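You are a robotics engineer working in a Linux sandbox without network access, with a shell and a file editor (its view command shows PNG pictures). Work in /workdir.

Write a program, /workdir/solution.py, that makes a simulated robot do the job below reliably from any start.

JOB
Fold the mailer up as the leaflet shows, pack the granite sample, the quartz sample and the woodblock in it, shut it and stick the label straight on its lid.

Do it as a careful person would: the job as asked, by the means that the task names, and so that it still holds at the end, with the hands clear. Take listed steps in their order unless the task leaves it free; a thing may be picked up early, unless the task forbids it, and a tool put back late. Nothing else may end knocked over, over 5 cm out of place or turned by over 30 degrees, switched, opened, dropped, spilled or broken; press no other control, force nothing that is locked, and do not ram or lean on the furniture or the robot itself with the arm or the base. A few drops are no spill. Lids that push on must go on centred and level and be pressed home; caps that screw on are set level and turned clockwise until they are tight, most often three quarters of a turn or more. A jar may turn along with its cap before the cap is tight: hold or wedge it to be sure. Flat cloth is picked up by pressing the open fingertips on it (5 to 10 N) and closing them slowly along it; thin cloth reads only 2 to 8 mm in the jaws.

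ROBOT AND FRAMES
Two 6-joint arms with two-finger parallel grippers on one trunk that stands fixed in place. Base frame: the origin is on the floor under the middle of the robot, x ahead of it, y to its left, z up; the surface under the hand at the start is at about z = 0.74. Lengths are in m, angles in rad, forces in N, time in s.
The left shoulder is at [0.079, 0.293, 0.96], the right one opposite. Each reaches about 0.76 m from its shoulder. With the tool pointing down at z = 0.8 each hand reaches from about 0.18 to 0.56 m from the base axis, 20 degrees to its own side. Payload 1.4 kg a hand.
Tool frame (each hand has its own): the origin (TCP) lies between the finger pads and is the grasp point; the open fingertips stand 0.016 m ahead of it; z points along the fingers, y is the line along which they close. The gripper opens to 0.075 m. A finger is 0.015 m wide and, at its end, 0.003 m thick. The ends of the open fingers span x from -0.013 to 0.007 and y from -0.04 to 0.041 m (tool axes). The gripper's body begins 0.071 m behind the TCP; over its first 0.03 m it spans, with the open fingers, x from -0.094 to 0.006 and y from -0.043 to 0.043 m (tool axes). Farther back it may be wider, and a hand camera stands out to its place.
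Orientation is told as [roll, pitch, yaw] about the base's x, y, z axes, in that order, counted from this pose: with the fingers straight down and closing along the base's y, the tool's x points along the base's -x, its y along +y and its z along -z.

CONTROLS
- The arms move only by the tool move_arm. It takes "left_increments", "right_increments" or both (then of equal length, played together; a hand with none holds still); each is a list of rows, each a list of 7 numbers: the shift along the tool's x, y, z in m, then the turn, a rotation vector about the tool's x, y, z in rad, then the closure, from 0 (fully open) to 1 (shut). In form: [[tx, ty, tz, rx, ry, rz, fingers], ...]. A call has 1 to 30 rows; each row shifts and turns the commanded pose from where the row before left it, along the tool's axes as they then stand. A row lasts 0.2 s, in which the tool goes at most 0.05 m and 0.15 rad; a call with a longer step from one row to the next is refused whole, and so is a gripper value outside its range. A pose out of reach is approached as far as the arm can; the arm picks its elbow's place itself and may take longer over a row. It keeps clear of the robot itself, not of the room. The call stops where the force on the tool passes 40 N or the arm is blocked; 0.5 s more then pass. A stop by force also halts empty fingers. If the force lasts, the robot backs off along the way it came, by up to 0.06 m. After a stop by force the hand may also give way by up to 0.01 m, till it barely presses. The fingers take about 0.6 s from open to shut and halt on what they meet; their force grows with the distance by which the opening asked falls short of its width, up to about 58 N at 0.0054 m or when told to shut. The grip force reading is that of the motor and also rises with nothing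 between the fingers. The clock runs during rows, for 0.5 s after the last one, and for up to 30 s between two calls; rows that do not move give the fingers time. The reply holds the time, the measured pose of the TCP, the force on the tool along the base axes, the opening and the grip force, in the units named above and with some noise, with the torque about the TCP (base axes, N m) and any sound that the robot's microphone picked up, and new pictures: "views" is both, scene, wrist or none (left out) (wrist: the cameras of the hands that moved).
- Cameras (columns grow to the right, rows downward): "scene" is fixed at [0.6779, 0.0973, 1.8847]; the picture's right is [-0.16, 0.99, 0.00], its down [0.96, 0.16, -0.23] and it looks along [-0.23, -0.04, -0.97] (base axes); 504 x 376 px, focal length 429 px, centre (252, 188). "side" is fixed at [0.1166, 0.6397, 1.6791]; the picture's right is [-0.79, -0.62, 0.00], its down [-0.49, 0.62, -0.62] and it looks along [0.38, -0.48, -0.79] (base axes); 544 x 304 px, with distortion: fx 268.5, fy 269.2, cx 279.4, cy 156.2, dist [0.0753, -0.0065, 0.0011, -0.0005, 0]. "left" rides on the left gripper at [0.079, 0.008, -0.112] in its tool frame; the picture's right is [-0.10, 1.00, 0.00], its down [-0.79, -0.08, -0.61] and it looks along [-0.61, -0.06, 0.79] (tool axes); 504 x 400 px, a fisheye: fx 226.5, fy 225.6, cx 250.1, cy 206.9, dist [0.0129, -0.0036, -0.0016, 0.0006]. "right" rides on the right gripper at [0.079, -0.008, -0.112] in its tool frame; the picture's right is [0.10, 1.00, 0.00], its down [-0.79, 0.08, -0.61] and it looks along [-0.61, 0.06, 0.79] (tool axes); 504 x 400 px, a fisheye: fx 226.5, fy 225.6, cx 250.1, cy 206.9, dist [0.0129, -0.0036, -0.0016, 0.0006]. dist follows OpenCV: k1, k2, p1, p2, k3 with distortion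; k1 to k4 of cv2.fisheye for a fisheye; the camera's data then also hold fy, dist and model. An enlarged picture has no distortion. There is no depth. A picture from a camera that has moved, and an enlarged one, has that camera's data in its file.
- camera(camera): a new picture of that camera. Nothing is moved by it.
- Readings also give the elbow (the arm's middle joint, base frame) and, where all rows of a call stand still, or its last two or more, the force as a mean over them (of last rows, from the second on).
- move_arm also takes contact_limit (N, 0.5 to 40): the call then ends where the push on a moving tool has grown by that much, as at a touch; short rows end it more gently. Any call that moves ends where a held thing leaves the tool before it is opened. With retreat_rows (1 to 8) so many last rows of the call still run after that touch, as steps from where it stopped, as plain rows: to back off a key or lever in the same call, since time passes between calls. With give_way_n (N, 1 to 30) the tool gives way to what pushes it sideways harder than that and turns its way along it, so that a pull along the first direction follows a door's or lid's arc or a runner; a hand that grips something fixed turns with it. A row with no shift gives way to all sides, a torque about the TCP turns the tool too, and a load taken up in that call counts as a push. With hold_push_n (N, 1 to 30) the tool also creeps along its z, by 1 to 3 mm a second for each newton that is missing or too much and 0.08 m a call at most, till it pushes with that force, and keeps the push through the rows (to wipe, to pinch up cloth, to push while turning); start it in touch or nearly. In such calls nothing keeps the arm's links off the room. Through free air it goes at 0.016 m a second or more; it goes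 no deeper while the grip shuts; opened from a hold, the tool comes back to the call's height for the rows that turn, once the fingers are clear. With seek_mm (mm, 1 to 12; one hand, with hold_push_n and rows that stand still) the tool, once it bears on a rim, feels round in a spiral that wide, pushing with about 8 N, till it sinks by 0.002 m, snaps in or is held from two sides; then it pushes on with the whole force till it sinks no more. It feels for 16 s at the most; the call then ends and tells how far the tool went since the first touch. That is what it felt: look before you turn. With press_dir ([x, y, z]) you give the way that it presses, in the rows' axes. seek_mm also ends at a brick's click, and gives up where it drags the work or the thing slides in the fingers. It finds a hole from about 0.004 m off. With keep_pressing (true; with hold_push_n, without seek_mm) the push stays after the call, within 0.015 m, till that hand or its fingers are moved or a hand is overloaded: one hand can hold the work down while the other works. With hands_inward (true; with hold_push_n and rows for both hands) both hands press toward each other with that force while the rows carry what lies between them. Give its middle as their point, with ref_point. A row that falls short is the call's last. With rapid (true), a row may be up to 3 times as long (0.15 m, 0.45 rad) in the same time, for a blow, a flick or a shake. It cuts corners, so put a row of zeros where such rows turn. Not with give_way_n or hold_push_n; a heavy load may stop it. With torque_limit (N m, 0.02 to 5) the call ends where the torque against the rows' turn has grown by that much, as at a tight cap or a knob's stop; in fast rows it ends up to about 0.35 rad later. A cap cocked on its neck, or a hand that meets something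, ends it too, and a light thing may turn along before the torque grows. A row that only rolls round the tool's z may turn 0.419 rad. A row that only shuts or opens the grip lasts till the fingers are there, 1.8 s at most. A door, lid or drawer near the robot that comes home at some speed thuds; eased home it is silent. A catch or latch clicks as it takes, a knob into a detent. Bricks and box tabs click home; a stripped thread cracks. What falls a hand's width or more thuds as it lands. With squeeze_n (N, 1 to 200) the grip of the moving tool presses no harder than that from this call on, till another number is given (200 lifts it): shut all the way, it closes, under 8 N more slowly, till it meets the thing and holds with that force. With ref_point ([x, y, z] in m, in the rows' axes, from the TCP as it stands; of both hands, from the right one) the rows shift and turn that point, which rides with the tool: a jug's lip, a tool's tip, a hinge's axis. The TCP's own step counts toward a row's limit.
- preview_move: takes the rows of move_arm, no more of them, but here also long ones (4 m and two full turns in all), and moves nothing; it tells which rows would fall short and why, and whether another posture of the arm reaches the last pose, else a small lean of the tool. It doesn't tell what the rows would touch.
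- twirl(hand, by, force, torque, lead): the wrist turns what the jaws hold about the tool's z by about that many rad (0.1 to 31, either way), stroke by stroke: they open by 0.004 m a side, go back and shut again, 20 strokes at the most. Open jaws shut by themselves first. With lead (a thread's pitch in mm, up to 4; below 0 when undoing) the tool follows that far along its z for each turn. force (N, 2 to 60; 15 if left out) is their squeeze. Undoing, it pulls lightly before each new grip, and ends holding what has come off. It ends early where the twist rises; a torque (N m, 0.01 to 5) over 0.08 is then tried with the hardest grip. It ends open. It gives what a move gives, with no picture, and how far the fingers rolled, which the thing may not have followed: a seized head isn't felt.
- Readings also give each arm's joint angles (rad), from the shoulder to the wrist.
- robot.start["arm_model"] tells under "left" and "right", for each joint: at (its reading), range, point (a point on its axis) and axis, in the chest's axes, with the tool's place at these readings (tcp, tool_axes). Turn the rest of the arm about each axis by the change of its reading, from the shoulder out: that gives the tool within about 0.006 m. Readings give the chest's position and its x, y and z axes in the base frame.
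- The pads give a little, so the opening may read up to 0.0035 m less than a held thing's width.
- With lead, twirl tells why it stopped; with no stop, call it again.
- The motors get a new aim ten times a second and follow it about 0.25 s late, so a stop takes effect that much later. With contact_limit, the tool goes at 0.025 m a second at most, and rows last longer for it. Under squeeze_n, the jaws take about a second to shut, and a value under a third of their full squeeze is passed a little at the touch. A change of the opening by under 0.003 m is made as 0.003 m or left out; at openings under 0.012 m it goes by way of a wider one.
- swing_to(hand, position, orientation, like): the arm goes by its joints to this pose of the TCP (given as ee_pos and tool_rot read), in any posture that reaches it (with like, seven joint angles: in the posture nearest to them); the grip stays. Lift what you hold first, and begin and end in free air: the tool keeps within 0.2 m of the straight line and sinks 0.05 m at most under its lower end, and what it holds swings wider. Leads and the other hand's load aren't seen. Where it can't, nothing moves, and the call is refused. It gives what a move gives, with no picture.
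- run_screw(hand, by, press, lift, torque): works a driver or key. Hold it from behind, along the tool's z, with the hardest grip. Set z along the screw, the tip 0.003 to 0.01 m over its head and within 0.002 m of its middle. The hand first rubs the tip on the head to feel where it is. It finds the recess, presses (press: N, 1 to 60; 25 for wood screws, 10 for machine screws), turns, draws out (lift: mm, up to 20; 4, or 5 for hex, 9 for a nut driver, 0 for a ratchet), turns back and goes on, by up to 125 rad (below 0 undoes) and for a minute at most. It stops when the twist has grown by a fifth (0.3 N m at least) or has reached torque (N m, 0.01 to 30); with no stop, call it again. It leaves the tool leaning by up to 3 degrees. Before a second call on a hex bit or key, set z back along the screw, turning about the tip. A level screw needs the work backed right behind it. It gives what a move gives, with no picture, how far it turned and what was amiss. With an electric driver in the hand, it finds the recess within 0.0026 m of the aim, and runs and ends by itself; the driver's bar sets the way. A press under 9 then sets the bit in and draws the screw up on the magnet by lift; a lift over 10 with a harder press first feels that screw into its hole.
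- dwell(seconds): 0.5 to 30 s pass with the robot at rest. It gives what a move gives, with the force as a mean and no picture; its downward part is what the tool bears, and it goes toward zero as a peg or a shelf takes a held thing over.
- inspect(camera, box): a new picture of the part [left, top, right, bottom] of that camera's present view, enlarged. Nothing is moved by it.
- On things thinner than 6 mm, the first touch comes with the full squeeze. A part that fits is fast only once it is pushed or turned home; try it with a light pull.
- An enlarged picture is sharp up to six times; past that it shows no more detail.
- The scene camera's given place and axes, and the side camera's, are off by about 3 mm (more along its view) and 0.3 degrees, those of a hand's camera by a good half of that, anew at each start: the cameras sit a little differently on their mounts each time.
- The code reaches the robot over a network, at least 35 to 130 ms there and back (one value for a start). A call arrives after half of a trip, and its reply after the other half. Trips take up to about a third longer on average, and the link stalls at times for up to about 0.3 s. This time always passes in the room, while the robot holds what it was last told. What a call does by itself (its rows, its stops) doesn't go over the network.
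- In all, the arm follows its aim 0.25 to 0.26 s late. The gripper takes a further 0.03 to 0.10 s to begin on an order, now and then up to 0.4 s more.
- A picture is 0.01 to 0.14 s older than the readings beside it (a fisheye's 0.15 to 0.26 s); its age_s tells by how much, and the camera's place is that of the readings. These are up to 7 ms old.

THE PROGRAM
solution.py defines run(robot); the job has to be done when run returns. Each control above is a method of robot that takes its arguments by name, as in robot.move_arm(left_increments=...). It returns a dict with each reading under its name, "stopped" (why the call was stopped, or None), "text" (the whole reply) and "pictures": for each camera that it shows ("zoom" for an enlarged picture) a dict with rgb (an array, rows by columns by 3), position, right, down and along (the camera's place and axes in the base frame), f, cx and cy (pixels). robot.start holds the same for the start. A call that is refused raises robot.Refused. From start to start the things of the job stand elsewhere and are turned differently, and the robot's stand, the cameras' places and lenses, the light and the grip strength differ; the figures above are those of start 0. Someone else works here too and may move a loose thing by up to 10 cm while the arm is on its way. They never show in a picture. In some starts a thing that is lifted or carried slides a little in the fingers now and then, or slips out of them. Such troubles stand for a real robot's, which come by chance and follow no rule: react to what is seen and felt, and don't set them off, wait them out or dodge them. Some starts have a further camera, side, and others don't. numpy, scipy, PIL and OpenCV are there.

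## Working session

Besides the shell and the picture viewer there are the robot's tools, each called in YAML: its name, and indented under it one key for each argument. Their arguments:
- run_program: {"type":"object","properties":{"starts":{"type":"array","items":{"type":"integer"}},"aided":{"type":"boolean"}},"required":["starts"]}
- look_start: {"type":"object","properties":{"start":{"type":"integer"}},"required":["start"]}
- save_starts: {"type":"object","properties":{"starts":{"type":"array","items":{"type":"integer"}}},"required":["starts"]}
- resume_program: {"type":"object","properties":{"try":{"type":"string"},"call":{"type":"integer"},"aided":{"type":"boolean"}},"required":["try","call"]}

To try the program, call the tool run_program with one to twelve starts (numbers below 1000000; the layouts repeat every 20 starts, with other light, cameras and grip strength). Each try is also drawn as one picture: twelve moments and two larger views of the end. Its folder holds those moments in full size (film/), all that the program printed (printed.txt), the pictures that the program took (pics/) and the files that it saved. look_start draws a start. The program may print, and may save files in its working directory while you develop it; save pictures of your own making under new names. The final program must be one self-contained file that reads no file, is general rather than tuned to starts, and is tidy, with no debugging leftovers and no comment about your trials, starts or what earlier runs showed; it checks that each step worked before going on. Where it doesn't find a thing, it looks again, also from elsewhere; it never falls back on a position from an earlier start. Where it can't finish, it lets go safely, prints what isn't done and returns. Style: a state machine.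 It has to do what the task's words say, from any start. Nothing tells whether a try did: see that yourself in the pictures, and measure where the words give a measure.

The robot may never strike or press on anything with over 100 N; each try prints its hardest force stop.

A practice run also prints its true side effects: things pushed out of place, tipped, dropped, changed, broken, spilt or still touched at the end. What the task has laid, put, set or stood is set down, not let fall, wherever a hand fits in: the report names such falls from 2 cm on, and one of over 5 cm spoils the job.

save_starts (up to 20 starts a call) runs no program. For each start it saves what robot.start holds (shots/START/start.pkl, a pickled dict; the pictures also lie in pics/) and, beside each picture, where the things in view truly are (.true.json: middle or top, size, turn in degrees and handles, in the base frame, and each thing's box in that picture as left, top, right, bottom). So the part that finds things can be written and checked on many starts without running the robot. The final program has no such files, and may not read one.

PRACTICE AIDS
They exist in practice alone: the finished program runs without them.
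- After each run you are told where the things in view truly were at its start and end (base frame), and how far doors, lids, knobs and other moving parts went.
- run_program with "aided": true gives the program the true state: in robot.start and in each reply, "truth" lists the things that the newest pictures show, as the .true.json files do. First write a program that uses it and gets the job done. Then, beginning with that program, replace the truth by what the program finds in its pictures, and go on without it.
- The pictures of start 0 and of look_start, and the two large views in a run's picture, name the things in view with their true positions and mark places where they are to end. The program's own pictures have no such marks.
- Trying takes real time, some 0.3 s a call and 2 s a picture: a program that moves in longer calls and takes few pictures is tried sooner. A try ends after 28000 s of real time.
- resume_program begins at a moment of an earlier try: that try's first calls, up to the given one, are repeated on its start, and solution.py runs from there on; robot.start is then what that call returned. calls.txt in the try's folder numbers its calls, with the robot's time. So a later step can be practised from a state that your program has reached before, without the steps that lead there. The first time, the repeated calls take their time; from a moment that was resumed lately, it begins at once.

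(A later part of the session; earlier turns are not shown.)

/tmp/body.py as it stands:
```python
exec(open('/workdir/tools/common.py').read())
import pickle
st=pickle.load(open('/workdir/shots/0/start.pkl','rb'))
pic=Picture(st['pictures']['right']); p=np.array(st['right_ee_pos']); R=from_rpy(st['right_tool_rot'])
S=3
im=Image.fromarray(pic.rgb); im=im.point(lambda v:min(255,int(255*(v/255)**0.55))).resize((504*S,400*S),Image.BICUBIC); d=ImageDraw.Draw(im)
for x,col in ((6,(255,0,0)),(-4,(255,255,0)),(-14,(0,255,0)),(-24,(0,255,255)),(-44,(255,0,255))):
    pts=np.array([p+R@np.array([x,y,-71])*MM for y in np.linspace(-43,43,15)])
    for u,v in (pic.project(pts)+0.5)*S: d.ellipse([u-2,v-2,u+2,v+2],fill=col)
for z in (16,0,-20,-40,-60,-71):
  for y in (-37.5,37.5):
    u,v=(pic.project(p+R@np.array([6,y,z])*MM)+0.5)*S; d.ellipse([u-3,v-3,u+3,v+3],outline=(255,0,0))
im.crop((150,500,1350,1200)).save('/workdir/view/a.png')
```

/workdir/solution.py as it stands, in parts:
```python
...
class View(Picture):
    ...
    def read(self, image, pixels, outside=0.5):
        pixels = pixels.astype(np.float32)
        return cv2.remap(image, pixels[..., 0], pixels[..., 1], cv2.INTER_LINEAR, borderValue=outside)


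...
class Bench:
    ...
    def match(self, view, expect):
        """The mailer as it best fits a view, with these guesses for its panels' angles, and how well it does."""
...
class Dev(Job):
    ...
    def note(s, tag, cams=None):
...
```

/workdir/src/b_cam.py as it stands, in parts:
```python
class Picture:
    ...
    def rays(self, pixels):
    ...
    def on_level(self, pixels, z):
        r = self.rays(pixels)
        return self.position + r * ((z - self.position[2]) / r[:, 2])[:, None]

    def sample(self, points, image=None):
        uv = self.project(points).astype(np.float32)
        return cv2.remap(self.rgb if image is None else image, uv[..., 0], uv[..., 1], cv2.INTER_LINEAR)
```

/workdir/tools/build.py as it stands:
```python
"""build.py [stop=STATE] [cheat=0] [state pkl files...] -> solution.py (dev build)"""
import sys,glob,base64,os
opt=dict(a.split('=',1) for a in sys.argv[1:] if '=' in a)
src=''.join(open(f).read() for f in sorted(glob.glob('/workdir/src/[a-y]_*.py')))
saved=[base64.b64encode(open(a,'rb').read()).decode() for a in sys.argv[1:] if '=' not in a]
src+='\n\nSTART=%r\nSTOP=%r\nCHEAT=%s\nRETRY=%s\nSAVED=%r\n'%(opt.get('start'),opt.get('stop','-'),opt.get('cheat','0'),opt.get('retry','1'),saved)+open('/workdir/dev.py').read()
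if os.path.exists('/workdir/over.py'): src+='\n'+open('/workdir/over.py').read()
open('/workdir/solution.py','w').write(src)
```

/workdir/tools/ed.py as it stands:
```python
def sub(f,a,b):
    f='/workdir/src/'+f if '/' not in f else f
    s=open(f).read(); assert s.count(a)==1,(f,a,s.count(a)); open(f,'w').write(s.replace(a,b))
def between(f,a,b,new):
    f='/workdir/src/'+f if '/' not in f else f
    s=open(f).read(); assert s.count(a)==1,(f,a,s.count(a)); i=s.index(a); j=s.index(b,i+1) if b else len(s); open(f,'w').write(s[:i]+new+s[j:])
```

```bash
cd /workdir && cat src/a_kin.py src/b_cam.py src/c_model.py
```

```text
import itertools
import math
import re
from collections import Counter

import cv2
import numpy as np
from scipy.optimize import minimize
from scipy.spatial.distance import cdist
from scipy.spatial.transform import Rotation

DOWN = np.diag([-1.0, 1.0, -1.0])
EX, EY, EZ = np.eye(3)
SIDE = {"left": 1.0, "right": -1.0}
Q_LOW = np.array([-2.58309, -1.53589, 0.03491, -1.53589, 0.03491, -2.05949])
Q_HIGH = np.array([3.01942, 2.05949, 3.05433, 1.53589, 3.10669, 2.05949])
Q_ZERO = np.array([0, 0, math.pi / 2, 0, math.pi / 2, 0])


def merit_of(option):
    return option[0]


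def unit(v):
    v = np.asarray(v, float)
    return v / np.linalg.norm(v)


def rot(axis, angle):
    x, y, z = axis
    c, s = math.cos(angle), math.sin(angle)
    k = 1 - c
    return np.array([[c + x * x * k, x * y * k - z * s, x * z * k + y * s],
                     [x * y * k + z * s, c + y * y * k, y * z * k - x * s],
                     [x * z * k - y * s, y * z * k + x * s, c + z * z * k]])


def rotvec(R):
    return Rotation.from_matrix(R).as_rotvec()


def from_rotvec(v):
    a = np.linalg.norm(v)
    return rot(v / a, a) if a > 1e-12 else np.eye(3)


def from_rpy(rpy):
    return Rotation.from_euler("xyz", rpy).as_matrix() @ DOWN


def to_rpy(R):
    return Rotation.from_matrix(R @ DOWN).as_euler("xyz")


def tool(heading, tilt=0.0, lean=0.0):
    """The tool pointing down with its bulk toward `heading`, tilted back from it and leaning to its right (degrees)."""
    return rot(EZ, math.radians(heading)) @ rot(EY, -math.radians(tilt)) @ rot(EX, math.radians(lean)) @ DOWN


def cos_sin(degrees):
    return math.cos(math.radians(degrees)), math.sin(math.radians(degrees))


def wrap(angle):
    return (angle + math.pi) % (2 * math.pi) - math.pi


def chain(hand, q):
    """Joint points, joint axes and the tool's pose (base frame) for six joint angles."""
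    s = SIDE[hand]
    points = np.array([[0.06, 0, 0], [0.08, 0, 0], [0.08, 0, 0.264], [0.325, 0, 0.324],
                       [0.399, 0, 0.324], [0.4343, 0, 0.324], [0.5654, 0, 0.28]])
    axes = np.array([[0, 0, -s], [0, 1, 0], [0, 1, 0], [0, 1, 0], [0, 0, s], [-s, 0, 0]], float)
    R, p = np.eye(3), np.array([0.06, 0.3 * s, 0.96])
    P, A = [], []
    for j in range(6):
        P.append(p)
        A.append(R @ axes[j])
        R = R @ rot(axes[j], q[j] - Q_ZERO[j])
        p = p + R @ (points[j + 1] - points[j])
    return np.array(P), np.array(A), p, R @ np.array([[0, 0, 1.0], [0, 1, 0], [-1, 0, 0]])


def solve_arm(hand, p, R):
    """The elbow-up joint angles for a tool pose. Out of reach, the elbow comes out bent the wrong way."""
    s = SIDE[hand]
    z = R[:, 2]
    w = p - 0.044 * R[:, 0] - 0.1664 * z - np.array([0.06, 0.3 * s, 0.96])
    turn = math.atan2(w[1], w[0])
    B = rot(EZ, -turn)
    w, z, y = B @ w, B @ z, B @ R[:, 1]
    pitch = math.atan2(-z[2], z[0])
    if pitch < -math.pi / 2:
        pitch += 2 * math.pi
    swing = math.asin(max(-1.0, min(1.0, z[1])))
    y = (rot(EY, pitch) @ rot(EZ, swing)).T @ y
    roll = math.atan2(y[2], y[1])
    x, h = w[0] - 0.02 - 0.074 * math.cos(pitch), w[2] + 0.074 * math.sin(pitch)
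    upper, fore, d = 0.264, math.hypot(0.245, 0.06), math.hypot(x, h)
    c = (d * d - upper * upper - fore * fore) / (2 * upper * fore)
    bend = math.acos(max(c, -1)) if c < 1 else 1 - c
    q2 = math.atan2(x, h) - math.atan2(fore * math.sin(bend), upper + fore * math.cos(bend))
    q3 = bend + math.atan2(0.06, 0.245)
    q4 = pitch - q2 - (q3 - math.pi / 2)
    return np.array([-s * turn, q2, q3, q4, math.pi / 2 + s * swing, -s * roll])


def margin(hand, p, R, offsets=0.0):
    """How far (rad) the nearest joint stays from its stop at this pose; below 0 it is out of reach."""
    q = solve_arm(hand, p, R)
    return float(min((q - offsets - Q_LOW).min(), (Q_HIGH - q + offsets).min(), q[2] - 0.3))


class Picture:
    """One camera picture with its projection."""

    def __init__(self, data):
        self.rgb = np.asarray(data["rgb"])
        self.position = np.array(data["position"], float)
        self.axes = np.array([data["right"], data["down"], data["along"]], float)
        self.f = np.array([data["f"], data.get("fy", data["f"])], float)
        self.centre = np.array([data["cx"], data["cy"]], float) - 0.5
        self.dist = np.array(data.get("dist", [0] * 5), float)
        self.model = data.get("model", "pinhole")

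    def project(self, points):
        c = (np.asarray(points, float) - self.position) @ self.axes.T
        x, y, z = c[..., 0], c[..., 1], c[..., 2]
        k = self.dist
        if self.model == "fisheye":
            r = np.maximum(np.hypot(x, y), 1e-9)
            t = np.arctan2(r, z)
            t2 = t * t
            s = t * (1 + t2 * (k[0] + t2 * (k[1] + t2 * (k[2] + t2 * k[3])))) / r
            x, y = x * s, y * s
        else:
            z = np.maximum(z, 1e-3)
            x, y = x / z, y / z
            r2 = np.minimum(x * x + y * y, 4.0)
            s = 1 + r2 * (k[0] + r2 * (k[1] + r2 * k[4]))
            x, y = (x * s + 2 * k[2] * x * y + k[3] * (r2 + 2 * x * x),
                    y * s + 2 * k[3] * x * y + k[2] * (r2 + 2 * y * y))
        return np.stack([x, y], -1) * self.f + self.centre

    def rays(self, pixels):
        n = (np.asarray(pixels, float).reshape(-1, 2) - self.centre) / self.f
        k = self.dist
        if self.model == "fisheye":
            d = np.maximum(np.hypot(n[:, 0], n[:, 1]), 1e-9)
            t = d.copy()
            for _ in range(8):
                t2 = t * t
                t = d / (1 + t2 * (k[0] + t2 * (k[1] + t2 * (k[2] + t2 * k[3]))))
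            c = np.c_[n * (np.sin(t) / d)[:, None], np.cos(t)]
        else:
            n = cv2.undistortPoints(n[:, None], np.eye(3), k)[:, 0]
            c = np.c_[n, np.ones(len(n))]
        return c @ self.axes

    def on_level(self, pixels, z):
        r = self.rays(pixels)
        return self.position + r * ((z - self.position[2]) / r[:, 2])[:, None]

    def sample(self, points, image=None):
        uv = self.project(points).astype(np.float32)
        return cv2.remap(self.rgb if image is None else image, uv[..., 0], uv[..., 1], cv2.INTER_LINEAR)

MM = 0.001
TABLE = 0.74
CARD = 3.0


def mirrored(half):
    return half + [(-u, v) for u, v in half[::-1] if u]


def cut_pattern():
    """The blank's panels: parent, a point on the crease, the way out from it, and the outline (mm, lying flat).

    u runs to the mailer's right, v from its front wall to its lid. Left and right are those of a person before it."""
    ear = [(99.8, 62.5), (151, 62.5), (155, 66.5), (155, 104), (130, 118.5), (99.8, 120.5)]
    panels = {
        "floor": (None, (0, 0), (0, 0), mirrored([(103.3, -59), (103.3, 59)])),
        "front": ("floor", (0, -59), (0, -1),
                  mirrored([(0, -111), (5.5, -112.5), (9.5, -116.5), (11, -122), (99.8, -122), (99.8, -59)])),
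        "back": ("floor", (0, 59), (0, 1), mirrored([(99.8, 59), (99.8, 122)])),
        "lid": ("back", (0, 122), (0, 1), mirrored([(92, 122), (92, 236.4)])),
        "tuck": ("lid", (0, 236.4), (0, 1),
                 mirrored([(87.5, 236.4), (87.5, 272), (86, 280), (81, 287.5), (74, 292.5), (65, 294)]))}
    for side, s in (("left", -1), ("right", 1)):
        for name, parent, outline in (
                ("front ear", "front", [(u, -v) for u, v in ear]),
                ("back ear", "back", ear),
                ("outer", "floor", [(103.3, -59), (110, -60.5), (166.3, -60.5), (166.3, 60.5), (110, 60.5), (103.3, 59)]),
                ("top", side + " outer", [(166.3, -56.5), (173.2, -56.5), (173.2, 56.5), (166.3, 56.5)]),
                ("inner", side + " top", [(173.2, -56.5), (234.5, -53.5), (234.5, -42), (237.5, -41), (237.5, -21),
                                          (234.5, -20), (234.5, 20), (237.5, 21), (237.5, 41), (234.5, 42),
                                          (234.5, 53.5), (173.2, 56.5)]),
                ("wing", "lid", [(92, 125), (100, 126.5), (110, 131), (120, 139), (130, 150), (138, 161),
                                 (146.5, 174), (146.5, 211.5), (92, 230)])):
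            panels[side + " " + name] = (parent, (s * outline[0][0], 0), (s, 0), [(s * u, v) for u, v in outline])
    return panels


PANELS = cut_pattern()
NAMES = list(PANELS)
SLOTS = [[(a * u, b * v) for u, v in ((94.5, 18.5), (94.5, 43.5), (99.2, 43.5), (99.2, 18.5))]
         for a in (-1, 1) for b in (-1, 1)]


def pattern_map():
    """The flat blank as a picture of panel numbers, four pixels to the millimetre."""
    image = np.full((1800, 2000), 255, np.uint8)
    for number, outline in [(i, PANELS[n][3]) for i, n in enumerate(NAMES)] + [(255, s) for s in SLOTS]:
        cv2.fillPoly(image, [np.round((np.array(outline) + (250, 140)) * 4).astype(np.int32)], number)
    return image


PATTERN = pattern_map()


def panel_at(uv):
    """The number of the panel at these places (mm) of the flat blank, 255 beside it."""
    ij = np.clip(np.nan_to_num(np.round((uv + (250, 140)) * 4)), 0, (1999, 1799)).astype(int)
    return PATTERN[ij[..., 1], ij[..., 0]]


def rim_samples(spacing=3.0):
    """Points along every panel's outline: panel number, place (mm) and outward direction."""
    out = []
    for number, outline in [(i, PANELS[n][3]) for i, n in enumerate(NAMES)] + [(0, s) for s in SLOTS]:
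        corners = np.array(outline, float)
        for a, b in zip(corners, np.roll(corners, -1, 0)):
            length = np.linalg.norm(b - a)
            normal = np.array([b[1] - a[1], a[0] - b[0]]) / length
            if panel_at((a + b) / 2 - 0.8 * normal) != number:
                normal = -normal
            count = int(length / spacing - 0.4)
            out += [(number, *(a + (b - a) * (k + 1) / (count + 1)), *normal) for k in range(count)]
    out = np.array(out)
    return out[:, 0].astype(int), out[:, 1:3], out[:, 3:5]


RIM_PANEL, RIM_PLACE, RIM_OUT = rim_samples()
FACE_PLACE = np.array([uv for uv in itertools.product(range(-230, 231, 20), range(-114, 294, 20)) if panel_at(np.array(uv)) != 255])
FACE_PANEL = panel_at(FACE_PLACE)


def lineage(name):
    return [] if name == "floor" else lineage(PANELS[name][0]) + [name]


class Mailer:
    """Where the mailer's floor lies and how far (degrees) each panel is folded."""

    def __init__(self, p, R, angles=None):
        self.p, self.R = np.array(p, float), np.array(R, float)
        self.angles = dict.fromkeys(NAMES[1:], 0.0)
        self.angles.update(angles or {})

    @classmethod
    def lying(cls, x, y, yaw, angles=None):
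        return cls((x, y, TABLE), rot(EZ, yaw), angles)

    @property
    def yaw(self):
        return math.atan2(self.R[1, 0], self.R[0, 0])

    def folded(self, angles):
        return Mailer(self.p, self.R, {**self.angles, **angles})

    def at(self, u, v, z):
        return self.p + self.R @ np.array([u, v, z]) * MM

    def frames(self):
        """For each panel the turn and shift that take its flat middle plane (m) into the base frame."""
        frames = {"floor": (self.R, self.at(0, 0, CARD / 2))}
        for name in NAMES[1:]:
            parent, crease, out, _ = PANELS[name]
            R, p = frames[parent]
            turned = R @ rot((out[1], -out[0], 0), math.radians(self.angles[name]))
            frames[name] = (turned, p + (R - turned)[:, :2] @ crease * MM)
        return frames

    def carried(self, panels, places):
        """Where these places of the flat blank (panel numbers, mm) now are, and their panels' axes."""
        R, p = (np.array(column)[panels] for column in zip(*self.frames().values()))
        return p + np.einsum("nij,nj->ni", R[:, :, :2], places) * MM, R

    def covers(self, origin, rays):
        """Which panel each ray meets first (255 for none), and after what length."""
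        nearest, depth = np.full(len(rays), 255), np.full(len(rays), np.inf)
        for number, (R, p) in enumerate(self.frames().values()):
            o, d = (origin - p) @ R / MM, rays @ R
            length = -o[2] / np.where(np.abs(d[:, 2]) < 1e-9, 1e-9, d[:, 2])
            hit = (panel_at(o[:2] + length[:, None] * d[:, :2]) == number) & (length > 0) & (length * MM < depth)
            nearest[hit], depth[hit] = number, length[hit] * MM
        return nearest, depth
```

```bash
cd /workdir && cat src/d_track.py src/d_u_things.py
```

```text
WARMTH_GAP = 0.73


class View(Picture):
    """A picture with its pixels sorted into card (tone near 1) and table (tone near 0)."""

    def __init__(self, data):
        super().__init__(data)
        smooth = cv2.GaussianBlur(self.rgb.astype(np.float32), (0, 0), 0.9)
        warmth = np.log((smooth[..., 0] + 4) / (smooth[..., 2] + 4))
        levels = np.arange(-0.7, 1.0, 0.01)
        counts = np.histogram(warmth[smooth.max(-1) > 35], np.r_[levels, 1.0])[0].astype(np.float32)
        counts = np.sqrt(cv2.GaussianBlur(counts[None], (0, 0), 4)[0] + 1)
        table = levels[15 + np.argmax(counts[15:75] * counts[88:148])]
        self.red = smooth[..., 0]
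        self.tone = ((warmth - table) / WARMTH_GAP).astype(np.float32)
        self.tone[smooth.max(-1) < 14] = 0.5

    def read(self, image, pixels, outside=0.5):
        pixels = pixels.astype(np.float32)
        return cv2.remap(image, pixels[..., 0], pixels[..., 1], cv2.INTER_LINEAR, borderValue=outside)


def outline_points(view, mailer):
    """The points of the mailer's outline in this view: panel, place, pixel, and the picture's outward direction.

    Of a standing panel that is seen edge-on, the outer face makes the outline."""
    middle, R = mailer.carried(RIM_PANEL, RIM_PLACE)
    out, normal = np.einsum("nij,nj->ni", R[:, :, :2], RIM_OUT), R[:, :, 2]
    rim, sight = np.cross(normal, out), middle - view.position
    sight /= np.linalg.norm(sight, axis=1)[:, None]
    facing = (normal * sight).sum(1)
    edge_on = (np.abs(facing) <= 0.15) & (np.abs(normal[:, 2]) < 0.5) & (np.abs((rim * sight).sum(1)) < 0.7)
    face = normal * np.sign(np.where(edge_on, (normal * (middle - mailer.p)).sum(1), -facing))[:, None]
    points = middle + face * CARD / 2 * MM
    out[edge_on], middle[edge_on] = face[edge_on], points[edge_on]
    pixels = view.project(points)
    along = view.project(points + rim * MM) - pixels
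    across = along[:, ::-1] * (1, -1) / np.maximum(np.linalg.norm(along, axis=1), 1e-9)[:, None]
    across *= np.sign(((view.project(points + out * MM) - pixels) * across).sum(1))[:, None]
    height, width = view.red.shape
    keep = ((np.abs(facing) > 0.15) | edge_on) & (sight @ view.axes[2] > 0.3)
    keep &= ((pixels > 4) & (pixels < (width - 5, height - 5))).all(1)
    for beyond in (1.0, 3.2):
        keep[keep] = mailer.covers(view.position, middle[keep] + out[keep] * beyond * MM - view.position)[0] == 255
    return RIM_PANEL[keep], points[keep], pixels[keep], across[keep]


def find_edges(view, pixels, across, reach):
    """How far (px) outward from each pixel the card gives way to the table or the floor; nan where it does not."""
    steps = np.arange(-reach - 4, reach + 8.0)
    line = pixels[:, None] + across[:, None] * steps[:, None]
    red, tone = view.read(view.red, line, 0), view.read(view.tone, line)
    n = len(steps) - 11
    drop = (red[:, 2:n + 4] - red[:, 4:n + 6]) / (red[:, 1:n + 3] + 10)
    before, here, after = drop[:, :-2], drop[:, 1:-1], drop[:, 2:]
    beyond = np.min([tone[:, 4 + k:4 + k + n] for k in range(1, 7)], 0)
    table = (beyond < 0.25) | ((beyond < 0.62) & (red[:, 10:10 + n] > 0.5 * red[:, 2:2 + n]))
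    good = (here >= before) & (here > after) & (here > 0.07) & (tone[:, 2:2 + n] > 0.72) & table
    place = steps[4:4 + n] + 0.5 * (before - after) / np.minimum(before - 2 * here + after, -1e-6)
    best = np.argmax(np.where(good, here / (1 + np.abs(place) / reach) ** 2, 0), 1)
    rows = np.arange(len(pixels))
    return np.where(good[rows, best], place[rows, best], np.nan)


def fit_mailer(view, guess, doubt, loose=None, reaches=(24, 16, 10, 6, 4, 3, 3)):
    """Lays the mailer's outline on the picture's.

    doubt: the covariance of the guess's shift and turn; loose: how unsure some creases are (degrees).
    Returns the mailer, what the picture tells of its pose (6 x 6) and how many points of the outline agree."""
    loose = loose or {}
    prior = np.diag(np.r_[np.zeros(6), 1 / np.radians(list(loose.values())) ** 2])
    prior[:6, :6] = np.linalg.inv(doubt)
    x, mailer, told, agreeing = np.zeros(len(prior)), guess, np.zeros_like(prior), 0
    for reach in reaches:
        panel, points, pixels, across = outline_points(view, mailer)
        miss = find_edges(view, pixels, across, reach) if len(pixels) else np.zeros(0)
        seen = np.isfinite(miss)
        if seen.sum() < 12:
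            return guess, np.zeros((6, 6)), 0
        panel, points, pixels, across, miss = panel[seen], points[seen], pixels[seen], across[seen], miss[seen]
        slope = np.stack([((view.project(points + e * 1e-5) - pixels) * across).sum(1) / 1e-5 for e in np.eye(3)], 1)
        J = [*slope.T, *np.cross(points - mailer.p, slope).T]
        frames = mailer.frames()
        for name in loose:
            (R, p), (_, crease, out, _) = frames[name], PANELS[name]
            carried = np.array([name in lineage(n) for n in NAMES])[panel]
            J.append(carried * (np.cross(points - p - R[:, :2] @ crease * MM, slope) @ R @ (out[1], -out[0], 0)))
        J, step = np.array(J).T, np.zeros(len(x))
        for scale in np.geomspace(reach, max(reach / 6, 0.7), 5):
            weight = 1 / (1 + ((miss - J @ step) / scale) ** 2) ** 2
            told = J.T @ (J * weight[:, None]) / (2 * scale) ** 2
            step = np.linalg.solve(told + prior, J.T @ (weight * miss) / (2 * scale) ** 2 - prior @ x)
        x += step
        turn = from_rotvec(x[3:6])
        mailer = Mailer(guess.p + x[:3], turn @ guess.R,
                        {**guess.angles, **{n: guess.angles[n] + math.degrees(a) for n, a in zip(loose, x[6:])}})
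        agreeing = int((np.abs(miss - J @ step) < 1.2).sum())
    if loose:
        told = told[:6, :6] - told[:6, 6:] @ np.linalg.solve((told + prior)[6:, 6:], told[6:, :6])
    return mailer, told, agreeing


def gainsaying(view, mailer):
    """How many points just inside the mailer's outline fall on bare table."""
    points = mailer.carried(RIM_PANEL, RIM_PLACE - 4 * RIM_OUT)[0]
    return int((view.read(view.tone, view.project(points)) < 0.15).sum())


def search_near(view, guess, far=0.12, turn=0.6):
    """The mailer, folded as guessed, moved to where it covers the most card and the least table."""
    evidence = cv2.GaussianBlur((view.tone > 0.7).astype(np.float32) - (view.tone < 0.25), (0, 0), 2)
    for count, share in ((21, 1), (9, 0.12)):
        points, steps = guess.carried(FACE_PANEL, FACE_PLACE)[0] - guess.p, np.linspace(-share, share, count)
        places = guess.p + far * np.array(list(itertools.product(steps, steps, [0])))
        scores = [view.read(evidence, view.project(places[:, None] + points @ rot(EZ, a).T), 0).sum(1) for a in turn * steps]
        k, i = np.unravel_index(np.argmax(scores), np.shape(scores))
        guess = Mailer(places[i], rot(EZ, turn * steps[k]) @ guess.R, guess.angles)
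    return guess


def table_map(view, image, low, high, cell, z=TABLE, outside=0.5):
    """The picture laid out on a level plane: rows run along x, columns along y."""
    x, y = np.meshgrid(np.arange(low[0], high[0], cell), np.arange(low[1], high[1], cell), indexing="ij")
    return view.read(image, view.project(np.stack([x, y, np.full_like(x, z)], -1)), outside)


def search_blank(view):
    """The flat blank anywhere on the table, or None."""
    cell, low, half = 0.005, np.array([-0.1, -0.6]), 0.32
    tone = table_map(view, view.tone, low, (1.0, 0.85), cell)
    evidence = (tone > 0.7).astype(np.float32) - (tone < 0.3)
    offsets = np.stack(np.meshgrid(*[np.arange(-half, half + 1e-6, cell)] * 2, indexing="ij"), -1) / MM
    best = (-np.inf,)
    for yaw in np.radians(np.arange(0, 360, 4)):
        inside = (panel_at(offsets @ rot(EZ, yaw)[:2, :2]) != 255).astype(np.float32)
        score = cv2.matchTemplate(evidence, 2 * inside - cv2.dilate(inside, np.ones((9, 9))), cv2.TM_CCORR)
        _, top, _, (j, i) = cv2.minMaxLoc(score)
        best = max(best, (top / inside.sum(), *(low + half + np.array([i, j]) * cell), yaw))
    mailer, _, agreeing = fit_mailer(view, Mailer.lying(*best[1:]), lying_doubt(0.01, 0.06), reaches=(6, 4, 3, 3))
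    return Mailer.lying(*mailer.p[:2], mailer.yaw) if best[0] > 0.6 and agreeing > 120 else None


def lying_doubt(shift, turn):
    return np.diag([shift, shift, 1e-5, 1e-5, 1e-5, turn]) ** 2


def near_edge(view):
    """The x of the table's edge before the robot."""
    cell, first = 0.001, 0.12
    tone = np.clip(table_map(view, view.tone, (first, -0.45), (0.42, 0.5), cell), -0.1, 0.45)
    step = np.percentile(tone[:-8] - tone[8:], 55, axis=1)
    weight = np.maximum(step - 0.6 * step.max(), 0) * (np.abs(np.arange(len(step)) - step.argmax()) < 10)
    return first + cell * (4 + weight @ np.arange(len(step)) / weight.sum())


BLOCK = np.array([0.072, 0.04, 0.018])
LABEL = np.array([0.08, 0.06, 0.0])
FEEDER = np.array([0.118, 0.12, 0.075])
LABEL_LEVEL = TABLE + FEEDER[2]
CELL, LOW, HIGH = 0.004, np.array([0.0, -0.8]), np.array([1.0, 0.9])


def ahead_of(pose):
    """The direction of a pose on the table, which is x, y and the heading (rad) of the thing's length."""
    return np.array([math.cos(pose[2]), math.sin(pose[2]), 0])


class Box:
    """An upright box."""

    def __init__(self, pose, size, foot=TABLE):
        self.half, self.R = np.array(size) / 2, rot(EZ, pose[2])
        self.middle = np.array([pose[0], pose[1], foot + self.half[2]])

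    @property
    def corners(self):
        return self.middle + (np.array(list(itertools.product((-1, 1), repeat=3))) * self.half) @ self.R.T

    def distance(self, points):
        beyond = np.abs((points - self.middle) @ self.R) - self.half
        return np.linalg.norm(np.maximum(beyond, 0), axis=-1) + np.minimum(beyond.max(-1), 0)


def feeder_boxes(label):
    """The feeder's body, and the label that stands out from it."""
    return [Box(label + 0.043 * ahead_of(label), FEEDER), Box(label, (0.08, 0.1, 0.006), LABEL_LEVEL - 0.005)]


def paint(image, pixels, value):
    """Fills the convex hull of these pixels."""
    hull = cv2.convexHull(np.round(np.clip(pixels, -2000, 4000) * 16).astype(np.int32))
    return cv2.fillConvexPoly(image, hull, value, cv2.LINE_AA, 4)


def strangeness(view, mailer, boxes):
    """For each pixel: 1 where it is not table, -1 where it is, and 0 on the mailer and the boxes."""
    known = np.zeros(view.tone.shape, np.uint8)
    for number, (R, p) in enumerate(mailer.frames().values()):
        paint(known, view.project(p + RIM_PLACE[RIM_PANEL == number] @ R[:, :2].T * MM), 1)
    for box in boxes:
        paint(known, view.project(box.corners), 1)
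    return np.clip((view.tone - 0.22) / 0.12, -1, 1) * (1 - cv2.dilate(known, np.ones((3, 3))))


def whiteness(view):
    """For each pixel: 1 where it is white, -1 where it is as dark as the table."""
    grey = cv2.GaussianBlur(view.rgb.astype(np.float32), (0, 0), 0.7).mean(-1)
    level = grey / np.median(grey[view.tone < 0.15]) if (view.tone < 0.15).any() else 0 * grey
    return np.where(view.tone < 0.7, np.clip((level - 1.5) / 0.4, -1, 1), -1).astype(np.float32)


def best_places(layers, stencils, turns):
    """For each cell of the table's map, how well the stencils fit their layers there at best, and at what turn."""
    offsets = np.stack(np.meshgrid(*[np.arange(-32, 33) * CELL] * 2, indexing="ij"), -1)
    scores = np.array([sum(cv2.filter2D(layer, -1, stencil.astype(np.float32))
                           for layer, stencil in zip(layers, stencils(offsets @ rot(EZ, turn)[:2, :2]))) for turn in turns])
    return scores.max(0), turns[scores.argmax(0)]


def patch(offsets, size, hole=(0, 0)):
    """A rectangle's stencil, which takes the mean."""
    inside = (np.abs(offsets) <= np.array(size[:2]) / 2).all(-1) & ~(np.abs(offsets) < np.array(hole[:2]) / 2).all(-1)
    return inside / inside.sum()


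def peak(score, turn):
    i, j = np.unravel_index(score.argmax(), score.shape)
    return np.array([*(LOW + np.array([i, j]) * CELL), turn[i, j]])


def fit_box(view, evidence, guess, size, foot=TABLE):
    """Lays a box's outline on the evidence (1 for it, -1 against). Returns its pose and how well it stands out."""
    def covered(pose, size=size):
        return paint(np.zeros(evidence.shape, np.uint8), view.project(Box(pose, size, foot).corners), 255)

    steps = np.array([[0, 0, 0], [0.006, 0, 0], [0, 0.006, 0], [0, 0, 0.15]])
    for _ in range(2):
        guess = minimize(lambda pose: -np.vdot(covered(pose), evidence) / 255, guess, method="Nelder-Mead",
                         options=dict(initial_simplex=guess + steps, xatol=0.002, fatol=0.5, maxfev=120)).x
    inside, around = covered(guess) > 127, covered(guess, size + (0.024, 0.024, 0)) > 127
    if not inside.any():
        return guess, 0.0
    return guess, (evidence[inside].mean() - evidence[around & ~inside].sum() / max((around & ~inside).sum(), 1)) / 2


def search_label(view):
    """The white label on its dark feeder, which stands free on the table; roughly, or None."""
    white = whiteness(view)
    dark, table = (view.tone > 0.13) & (view.tone < 0.36) & (white < -0.99), view.tone < 0.13
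    layers = [table_map(view, image.astype(np.float32), LOW, HIGH, CELL, LABEL_LEVEL, 0) for image in (white, dark, table)]
    score, turn = best_places(layers, lambda o: (patch(o, LABEL), patch(o - (0.07, 0), (0.05, 0.11)),
                                                 2 * patch(o - (0.025, 0), (0.2, 0.2), (0.18, 0.17))),
                              np.radians(np.arange(0, 360, 8)))
    return peak(score, turn) if score.max() > 2.4 else None


def fit_label(view, guess, level=LABEL_LEVEL):
    """The label's pose and how well it stands out; its print is painted over first."""
    width = np.linalg.norm(np.subtract(*view.project(np.r_[guess[:2], level] + [(0, 0, 0), (0.008, 0, 0)])))
    white = cv2.morphologyEx(whiteness(view), cv2.MORPH_CLOSE, disc(width / 2))
    return fit_box(view, white, guess, LABEL, level)


def disc(radius):
    return cv2.getStructuringElement(cv2.MORPH_ELLIPSE, (2 * round(radius) + 1,) * 2)


def bulky(layer):
    """The cells of a map that belong to things much larger than a sample."""
    strange = (layer > 0.1).astype(np.uint8)
    return cv2.dilate(cv2.morphologyEx(strange, cv2.MORPH_OPEN, disc(0.044 / CELL)), disc(0.024 / CELL)) * strange > 0


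def search_blocks(view, evidence, edge, count):
    """The poses of up to so many samples on the table."""
    layer = table_map(view, evidence, LOW, HIGH, CELL, TABLE + BLOCK[2] / 2)
    layer[bulky(layer)] = 0
    score, turn = best_places([layer], lambda o: [patch(o, BLOCK) - patch(o, BLOCK + 0.032, BLOCK + 0.012)],
                              np.radians(np.arange(0, 180, 12)))
    score[:round((edge - LOW[0]) / CELL)], found = 0, []
    while len(found) < count and score.max() > 1.2:
        guess = peak(score, turn)
        paint(score, (Box(guess, BLOCK + 0.03).corners[:, 1::-1] - LOW[::-1]) / CELL, 0)
        block, clearness = fit_box(view, evidence, guess, BLOCK)
        if clearness > 0.5:
            found.append(block)
    return found


class Ground:
    """A map of the table that tells how far a place is from the cells marked on it."""

    def __init__(self, marked, outlines=()):
        marked = marked.astype(np.uint8) * 255
        for points in outlines:
            paint(marked, (points[:, 1::-1] - LOW[::-1]) / CELL, 255)
        away = [cv2.distanceTransform(cells.astype(np.uint8), cv2.DIST_L2, 5) for cells in (marked < 128, marked >= 128)]
        self.distances = (away[0] - away[1]) * CELL

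    def room(self, points):
        cells = np.round((np.asarray(points)[..., :2] - LOW) / CELL).astype(int)
        cells = np.clip(cells, 0, np.array(self.distances.shape) - 1)
        return self.distances[cells[..., 0], cells[..., 1]]
```

```bash
cd /workdir && cat > tools/final.py <<'EOF'
"""final.py [out] -> the clean build"""
import sys,glob,re,ast
src=''.join(open(f).read() for f in sorted(glob.glob('/workdir/src/[a-y]_*.py')))
lines=[l for l in src.split('\n') if not re.match(r'\s*self\.note\(.*\)\s*$',l)]
src='\n'.join(lines)
assert 'note(' not in src
src=open('/workdir/src/header.txt').read()+src
ast.parse(src)
open(sys.argv[1] if len(sys.argv)>1 else '/workdir/solution.py','w').write(src)
EOF
cat > src/header.txt <<'EOF'
"""Folds a mailer, packs three samples in it, shuts it and sticks a label on its lid.

The program is a state machine (Job). Its states, in their order:

    survey, calibrate     find the flat blank, and from pictures of it the errors of the arms and the cameras
    plan, clear           find the other things, choose where to work, and slide samples out of the way
    to_middle             slide and turn the blank to that place
    start_front, front_wall, ears, straighten, sides, to_last_place, nudge_front
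                          bend the front wall, the four ears and the two sides so that they stay up
    back_wall, first_side, second_side
                          stand the back wall up and roll the sides in over the ears until their tabs click
    pack                  set the samples down in the tray, one for each visit
    wings, tuck, shut     bend the lid's flaps in and shut it with them inside
    take_label, lay_label, rub, check
                          peel the label off its feeder, lay it on the lid, rub it down and look at it

A state checks its own result. If that is amiss, the hands let go, the mailer is looked at anew and the state, or the one
that prepares it, is taken again; after a few failures the program prints what is not done and returns.

The file builds up to it: kinematics, cameras, the mailer's model, finding things, the arms, and then the states.
"""

EOF
python3 tools/final.py /tmp/final.py && wc /tmp/final.py && awk 'length>125{print NR": "length": "$0}' /tmp/final.py; python3 -m pyflakes /tmp/final.py 2>&1 | head; python3 -m pycodestyle --version; python3 -m black --version; python3 - <<'EOF'
import ast,re,collections
s=open('/tmp/final.py').read();t=ast.parse(s)
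names=collections.Counter(re.findall(r'[A-Za-z_]\w*',re.sub(r'""".*?"""','',s,flags=re.S)))
for n in ast.walk(t):
    if isinstance(n,(ast.FunctionDef,ast.ClassDef)) and names[n.name]<2: print('unused def',n.name)
    if isinstance(n,ast.FunctionDef):
        st={x.id for x in ast.walk(n) if isinstance(x,ast.Name) and isinstance(x.ctx,ast.Store)}|{a.arg for a in n.args.args}
        ld={x.id for x in ast.walk(n) if isinstance(x,ast.Name) and isinstance(x.ctx,ast.Load)}
        for u in st-ld-{'_','self'}: print('unused local',n.name,u)
    if isinstance(n,ast.Attribute) and isinstance(n.ctx,ast.Store) and names[n.attr]<2: print('unused attr',n.attr)
for n in t.body:
    if isinstance(n,ast.Assign):
        for x in ast.walk(n.targets[0]):
            if isinstance(x,ast.Name) and names[x.id]<2: print('unused const',x.id)
EOF
```

```text
  2439  15273 126720 /tmp/final.py
267: 132: FACE_PLACE = np.array([uv for uv in itertools.product(range(-230, 231, 20), range(-114, 294, 20)) if panel_at(np.array(uv)) != 255])
758: 129:             aim = max(({**aim, "tool": aim["tool"] @ rot(axis, turn)} for axis in np.eye(3) for turn in (-0.01, 0.01)), key=room)
784: 126:         """How far (m) the arm stays from the boxes and the trunk at this aim; ten degrees to a joint's stop count as 0.01."""
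869: 133:             if not arm.in_step and not np.any(arm.aim["push"]) and arm.aim["gap"] > arm.width - 0.001 and arm.tip[2] > TABLE + 0.085:
1079: 131:         return [dict(push=(0, 0, 0)), dict(gap=max(gap, self.arms[hand].aim["gap"] / MM), rows=2), dict(at=(u, v, max(z, height)))]
1125: 132:         expect = {**{name: (now, *(a for a in LIKELY[name] if abs(a - now) > 9)) for name, now in doubts.items()}, **(expect or {})}
1218: 127:         self.rig.go({hand: [dict(at=np.array([0.12, 0.52 * s, 0.93]), tool=tool(72 * s))] for hand, s in SIDE.items()}, rest=1)
1236: 127:         self.label = next((fit_label(view, label)[0] for view in for_label if (label := search_label(view)) is not None), None)
1280: 132:             return (10 * np.maximum(0.02 - room, 0) + overhang).sum() + 0.1 * len(hubs) + np.abs(np.diff(hubs[:, :2], axis=0)).sum()
1294: 130:         if self.middle_place.p[1] <= lanes[-1] and abs(self.middle_place.yaw - STRAIGHT) < 0.01 and self.middle_place.p[0] > 0.38:
1306: 126:         _, block, goal = max((self.better_place(block, self.zone) for block in in_way), key=merit_of, default=(0, None, None))
1333: 132:                 aims = [dict(at=np.r_[block[:2], TABLE + z], tool=tool(heading, tilt), pad=0, gap=0.07) for z in (0.007, 0.05, 0.1)]
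1340: 126:         ground = Ground(self.taken, [box.corners for box in self.feeder] + [Box(b, BLOCK).corners for b in self.others(block)]
1348: 129:             free = min(room[-1] - 0.012, (rim + shift)[:, 0].min() - self.edge - 0.012, room.min() - min(room[0] - 0.003, 0.008),
1549: 127:             way.append(dict(at=flap.at(a, reach) - under, push=flap.push(a, max(min(inward, 2), share * inward), share * need),
1555: 126:         self.work([dict(at=flap.at(a, radius, 1.5), push=flap.push(a, 0, 1.2 * need), tool=blend(a, (30, 90), poses), gap=gap)
1560: 133:         way = [dict(at=flap.at(a, radius, 1.5), push=(0, 0, 0), gap=np.interp(a, (80, 120), (45, 26))) for a in sweep(angle, 70, 16)]
1567: 126:         """The front wall is too stiff to be pried up. Its ear is not, and lets a pad slide in as far as the wall's corner."""
1572: 135:         self.work([dict(at=(166, -80, 100), tool=(-18, 8, 8), pad=-1, gap=40)], [dict(at=(*spot, 100), tool=FRONT_HOLD, gap=0, pad=0)])
1590: 143:                   + [dict(at=(u, -118, z + 0.5), push=(-0.6 * n, n, 0.35 * n), pace=4) for u, n in ((116, 3), (108, 4.2), (100, 5.5))], rest=2)
1705: 130:         self.work([dict(at=(245, 0, 140), tool=pose, pad=-1, gap=70)], [dict(at=(-50, 8, 140), tool=(-35, 20, -8), gap=0, pad=0)])
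1717: 153:         self.catch(flap, math.degrees(math.atan2(z, u)), poses, min(28, z - 2.5 - 2 * self.attempt), 0.7, np.interp(bend(), (8, 28), (2.2, 0.9)), gap=34)
1734: 144:         self.work([dict(at=(60, -92, 110), tool=(35, 20, 0), gap=0, pad=0)], [dict(at=(-50, 8, 120), tool=(-35, 20, -8), gap=0, pad=0)], rest=2)
1739: 129:         self.work([dict(at=(60, -90, 45), push=(0, 0, 0), pace=4), dict(at=(60, -90, 110))], self.lift_off("right", 130), rest=2)
1744: 127:         """How hard the jaws meet thin card differs from grip to grip; they take it anew until they hold it with about 10 N."""
1841: 126:         """The back of the inner finger pushes a side upright by its inner wall; it backs out if that catches on something."""
1843: 137:         beside = dict(at=(self.side_point(first, bend, 71)[0] + 24, ROLL_V, self.side_point(first, bend, 46)[2]), gap=24, push=(0, 0, 0))
1858: 130:             way.append(dict(at=self.side_point(90, bend, radius, 3, ROLL_V), tool=leaning(np.interp(bend, (start, end), (0, 40))),
1881: 141:         self.work([straddling(*point) for point in ((72, 38, 33, 1.5, 3.5), (73, 26, 25, 1, 2), (75, 16, 16, 0.5, 2), (82, 14, 14, 0.5, 1))])
1882: 128:         self.mailer = self.mailer.folded({f"{self.hand} {part}": a for part, a in (("outer", 88), ("top", 60), ("inner", 100))})
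1906: 131:         self.work([dict(at=(99, ROLL_V, self.place_of(self.hand)[2]), push=(0, 0, 0), rows=4), dict(rows=2), dict(gap=13, rows=3)])
1947: 126:             self.work(helper=[dict(at=(-66, -59, 85)), dict(FRONT_GRIP, pace=10), dict(gap=0, rows=4)], rest=2, squeeze_n=200)
1993: 160:         self.work([dict(gap=47, push=(0, 0, 0), rows=2), dict(rows=2), dict(at=(*spot[:2], 30), pace=10), dict(at=(berth, -10, 110)), dict(at=(190, -40, 130))])
2118: 127:         self.work([dict(at=(170, 20, 200), tool=(60, 45, 0)), dict(grip(start, 60), gap=70, pad=0), dict(grip(start), pace=15),
2157: 129:         """The fingertip lands on the tuck flap and pushes it down, the harder the more it trails; the lid gives way a little."""
2211: 131:         self.work(way + [dict(at=cover.at(a, 90, 4.5), push=cover.push(a, 0, 3), rows=2) for a in sweep(start + 8, 81, 7)], rest=1)
2286: 133:             taking = room([edge + 0.014 * (ahead - EZ), edge - 0.012 * (ahead + EZ), edge + 0.05 * EZ], math.degrees(label[2]), spin)
2289: 134:             options.append((min(taking[0], laying[0]) + 0.3 * (taking[0] + laying[0]) - 1e-4 * abs(spin), taking[1], spin, laying[1]))
2295: 126:         arm, label = self.arms["right"], fit_label(self.look_over(np.r_[self.label[:2], LABEL_LEVEL], 0.11)[1], self.label)[0]
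2315: 131:         self.rig.go({"right": [dict(at=place(PINCHED + 14, 50), pace=0.006), dict(at=place(PINCHED + 14, 85), pace=0.01)]}, rest=2)
2320: 126:         """The label as the scene camera finds it on or over the lid: u, v and turn in the mailer's frame, and how clearly."""
2377: 130:     "fold the mailer up": ("survey", "calibrate", "plan", "clear", "to_middle", "start_front", "front_wall", "ears", "straighten",
python3.13: No module named pyflakes
unused def on_level
python3.13: No module named pycodestyle
python3.13: No module named black
```

```bash
cd /workdir && (timeout 280 python3 tools/dry.py 10 7 stop=nudge_front touch=1 > /tmp/d1.txt 2>&1 &); timeout 280 python3 tools/dry.py 13 15 stop=nudge_front touch=1 > /tmp/d2.txt 2>&1; sleep 5; grep -h -E "hover_both|TROUBLE|^--|Error" /tmp/d1.txt /tmp/d2.txt
```

```text
-- 10
-- 7
-- 13
-- 15
```

```bash
cd /workdir && python3 - <<'EOF'
exec(open('/workdir/tools/ed.py').read())
between('b_cam.py','    def on_level(self, pixels, z):','    def sample(self','')
EOF
grep -n "\.sample(\|\.rays(\|on_level" src/*.py dev.py; cp -r src old/src_ctx22a; python3 tools/build.py; python3 -c "import ast;ast.parse(open('solution.py').read())"; ls over.py 2>/dev/null
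```

```text
(no output)
```

```bash
cd /workdir && python3 - <<'EOF'
exec(open('/workdir/tools/ed.py').read())
between('b_cam.py','\n    def rays(self, pixels):',None,'')
EOF
tail -5 src/b_cam.py; python3 tools/final.py /tmp/final.py; python3 - <<'EOF'
import ast,re,collections
s=open('/tmp/final.py').read();t=ast.parse(s)
attrs={n.attr for n in ast.walk(t) if isinstance(n,ast.Attribute) and isinstance(n.ctx,ast.Load)}
loads={n.id for n in ast.walk(t) if isinstance(n,ast.Name) and isinstance(n.ctx,ast.Load)}
strs={n.value for n in ast.walk(t) if isinstance(n,ast.Constant) and isinstance(n.value,str)}
for c in t.body:
    if isinstance(c,ast.ClassDef):
        for f in c.body:
            if isinstance(f,ast.FunctionDef) and f.name not in attrs|strs and f.name!='__init__': print('method',c.name,f.name)
    if isinstance(c,(ast.FunctionDef,ast.ClassDef)) and c.name not in loads: print('top',c.name)
    if isinstance(c,ast.Assign):
        for x in ast.walk(c.targets[0]):
            if isinstance(x,ast.Name) and x.id not in loads: print('const',x.id)
for n in ast.walk(t):
    if isinstance(n,ast.Attribute) and isinstance(n.ctx,ast.Store) and n.attr not in attrs: print('attr',n.attr)
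import builtins
defined={n.id for n in ast.walk(t) if isinstance(n,ast.Name) and isinstance(n.ctx,ast.Store)}|{n.name for n in ast.walk(t) if isinstance(n,(ast.FunctionDef,ast.ClassDef))}|{n.arg for n in ast.walk(t) if isinstance(n,ast.arg)}|{(a.asname or a.name) for n in ast.walk(t) if isinstance(n,(ast.Import,ast.ImportFrom)) for a in n.names}|set(dir(builtins))|{n.name for n in ast.walk(t) if isinstance(n,ast.ExceptHandler)}
print('undefined',loads-defined)
EOF
python3 tools/build.py; timeout 200 python3 tools/dry.py 14 | tail -8
```

```text
            r2 = np.minimum(x * x + y * y, 4.0)
            s = 1 + r2 * (k[0] + r2 * (k[1] + r2 * k[4]))
            x, y = (x * s + 2 * k[2] * x * y + k[3] * (r2 + 2 * x * x),
                    y * s + 2 * k[3] * x * y + k[2] * (r2 + 2 * y * y))
        return np.stack([x, y], -1) * self.f + self.centre
top run
undefined set()
-- 14
TROUBLE shut the lid has sprung open
 1057
```

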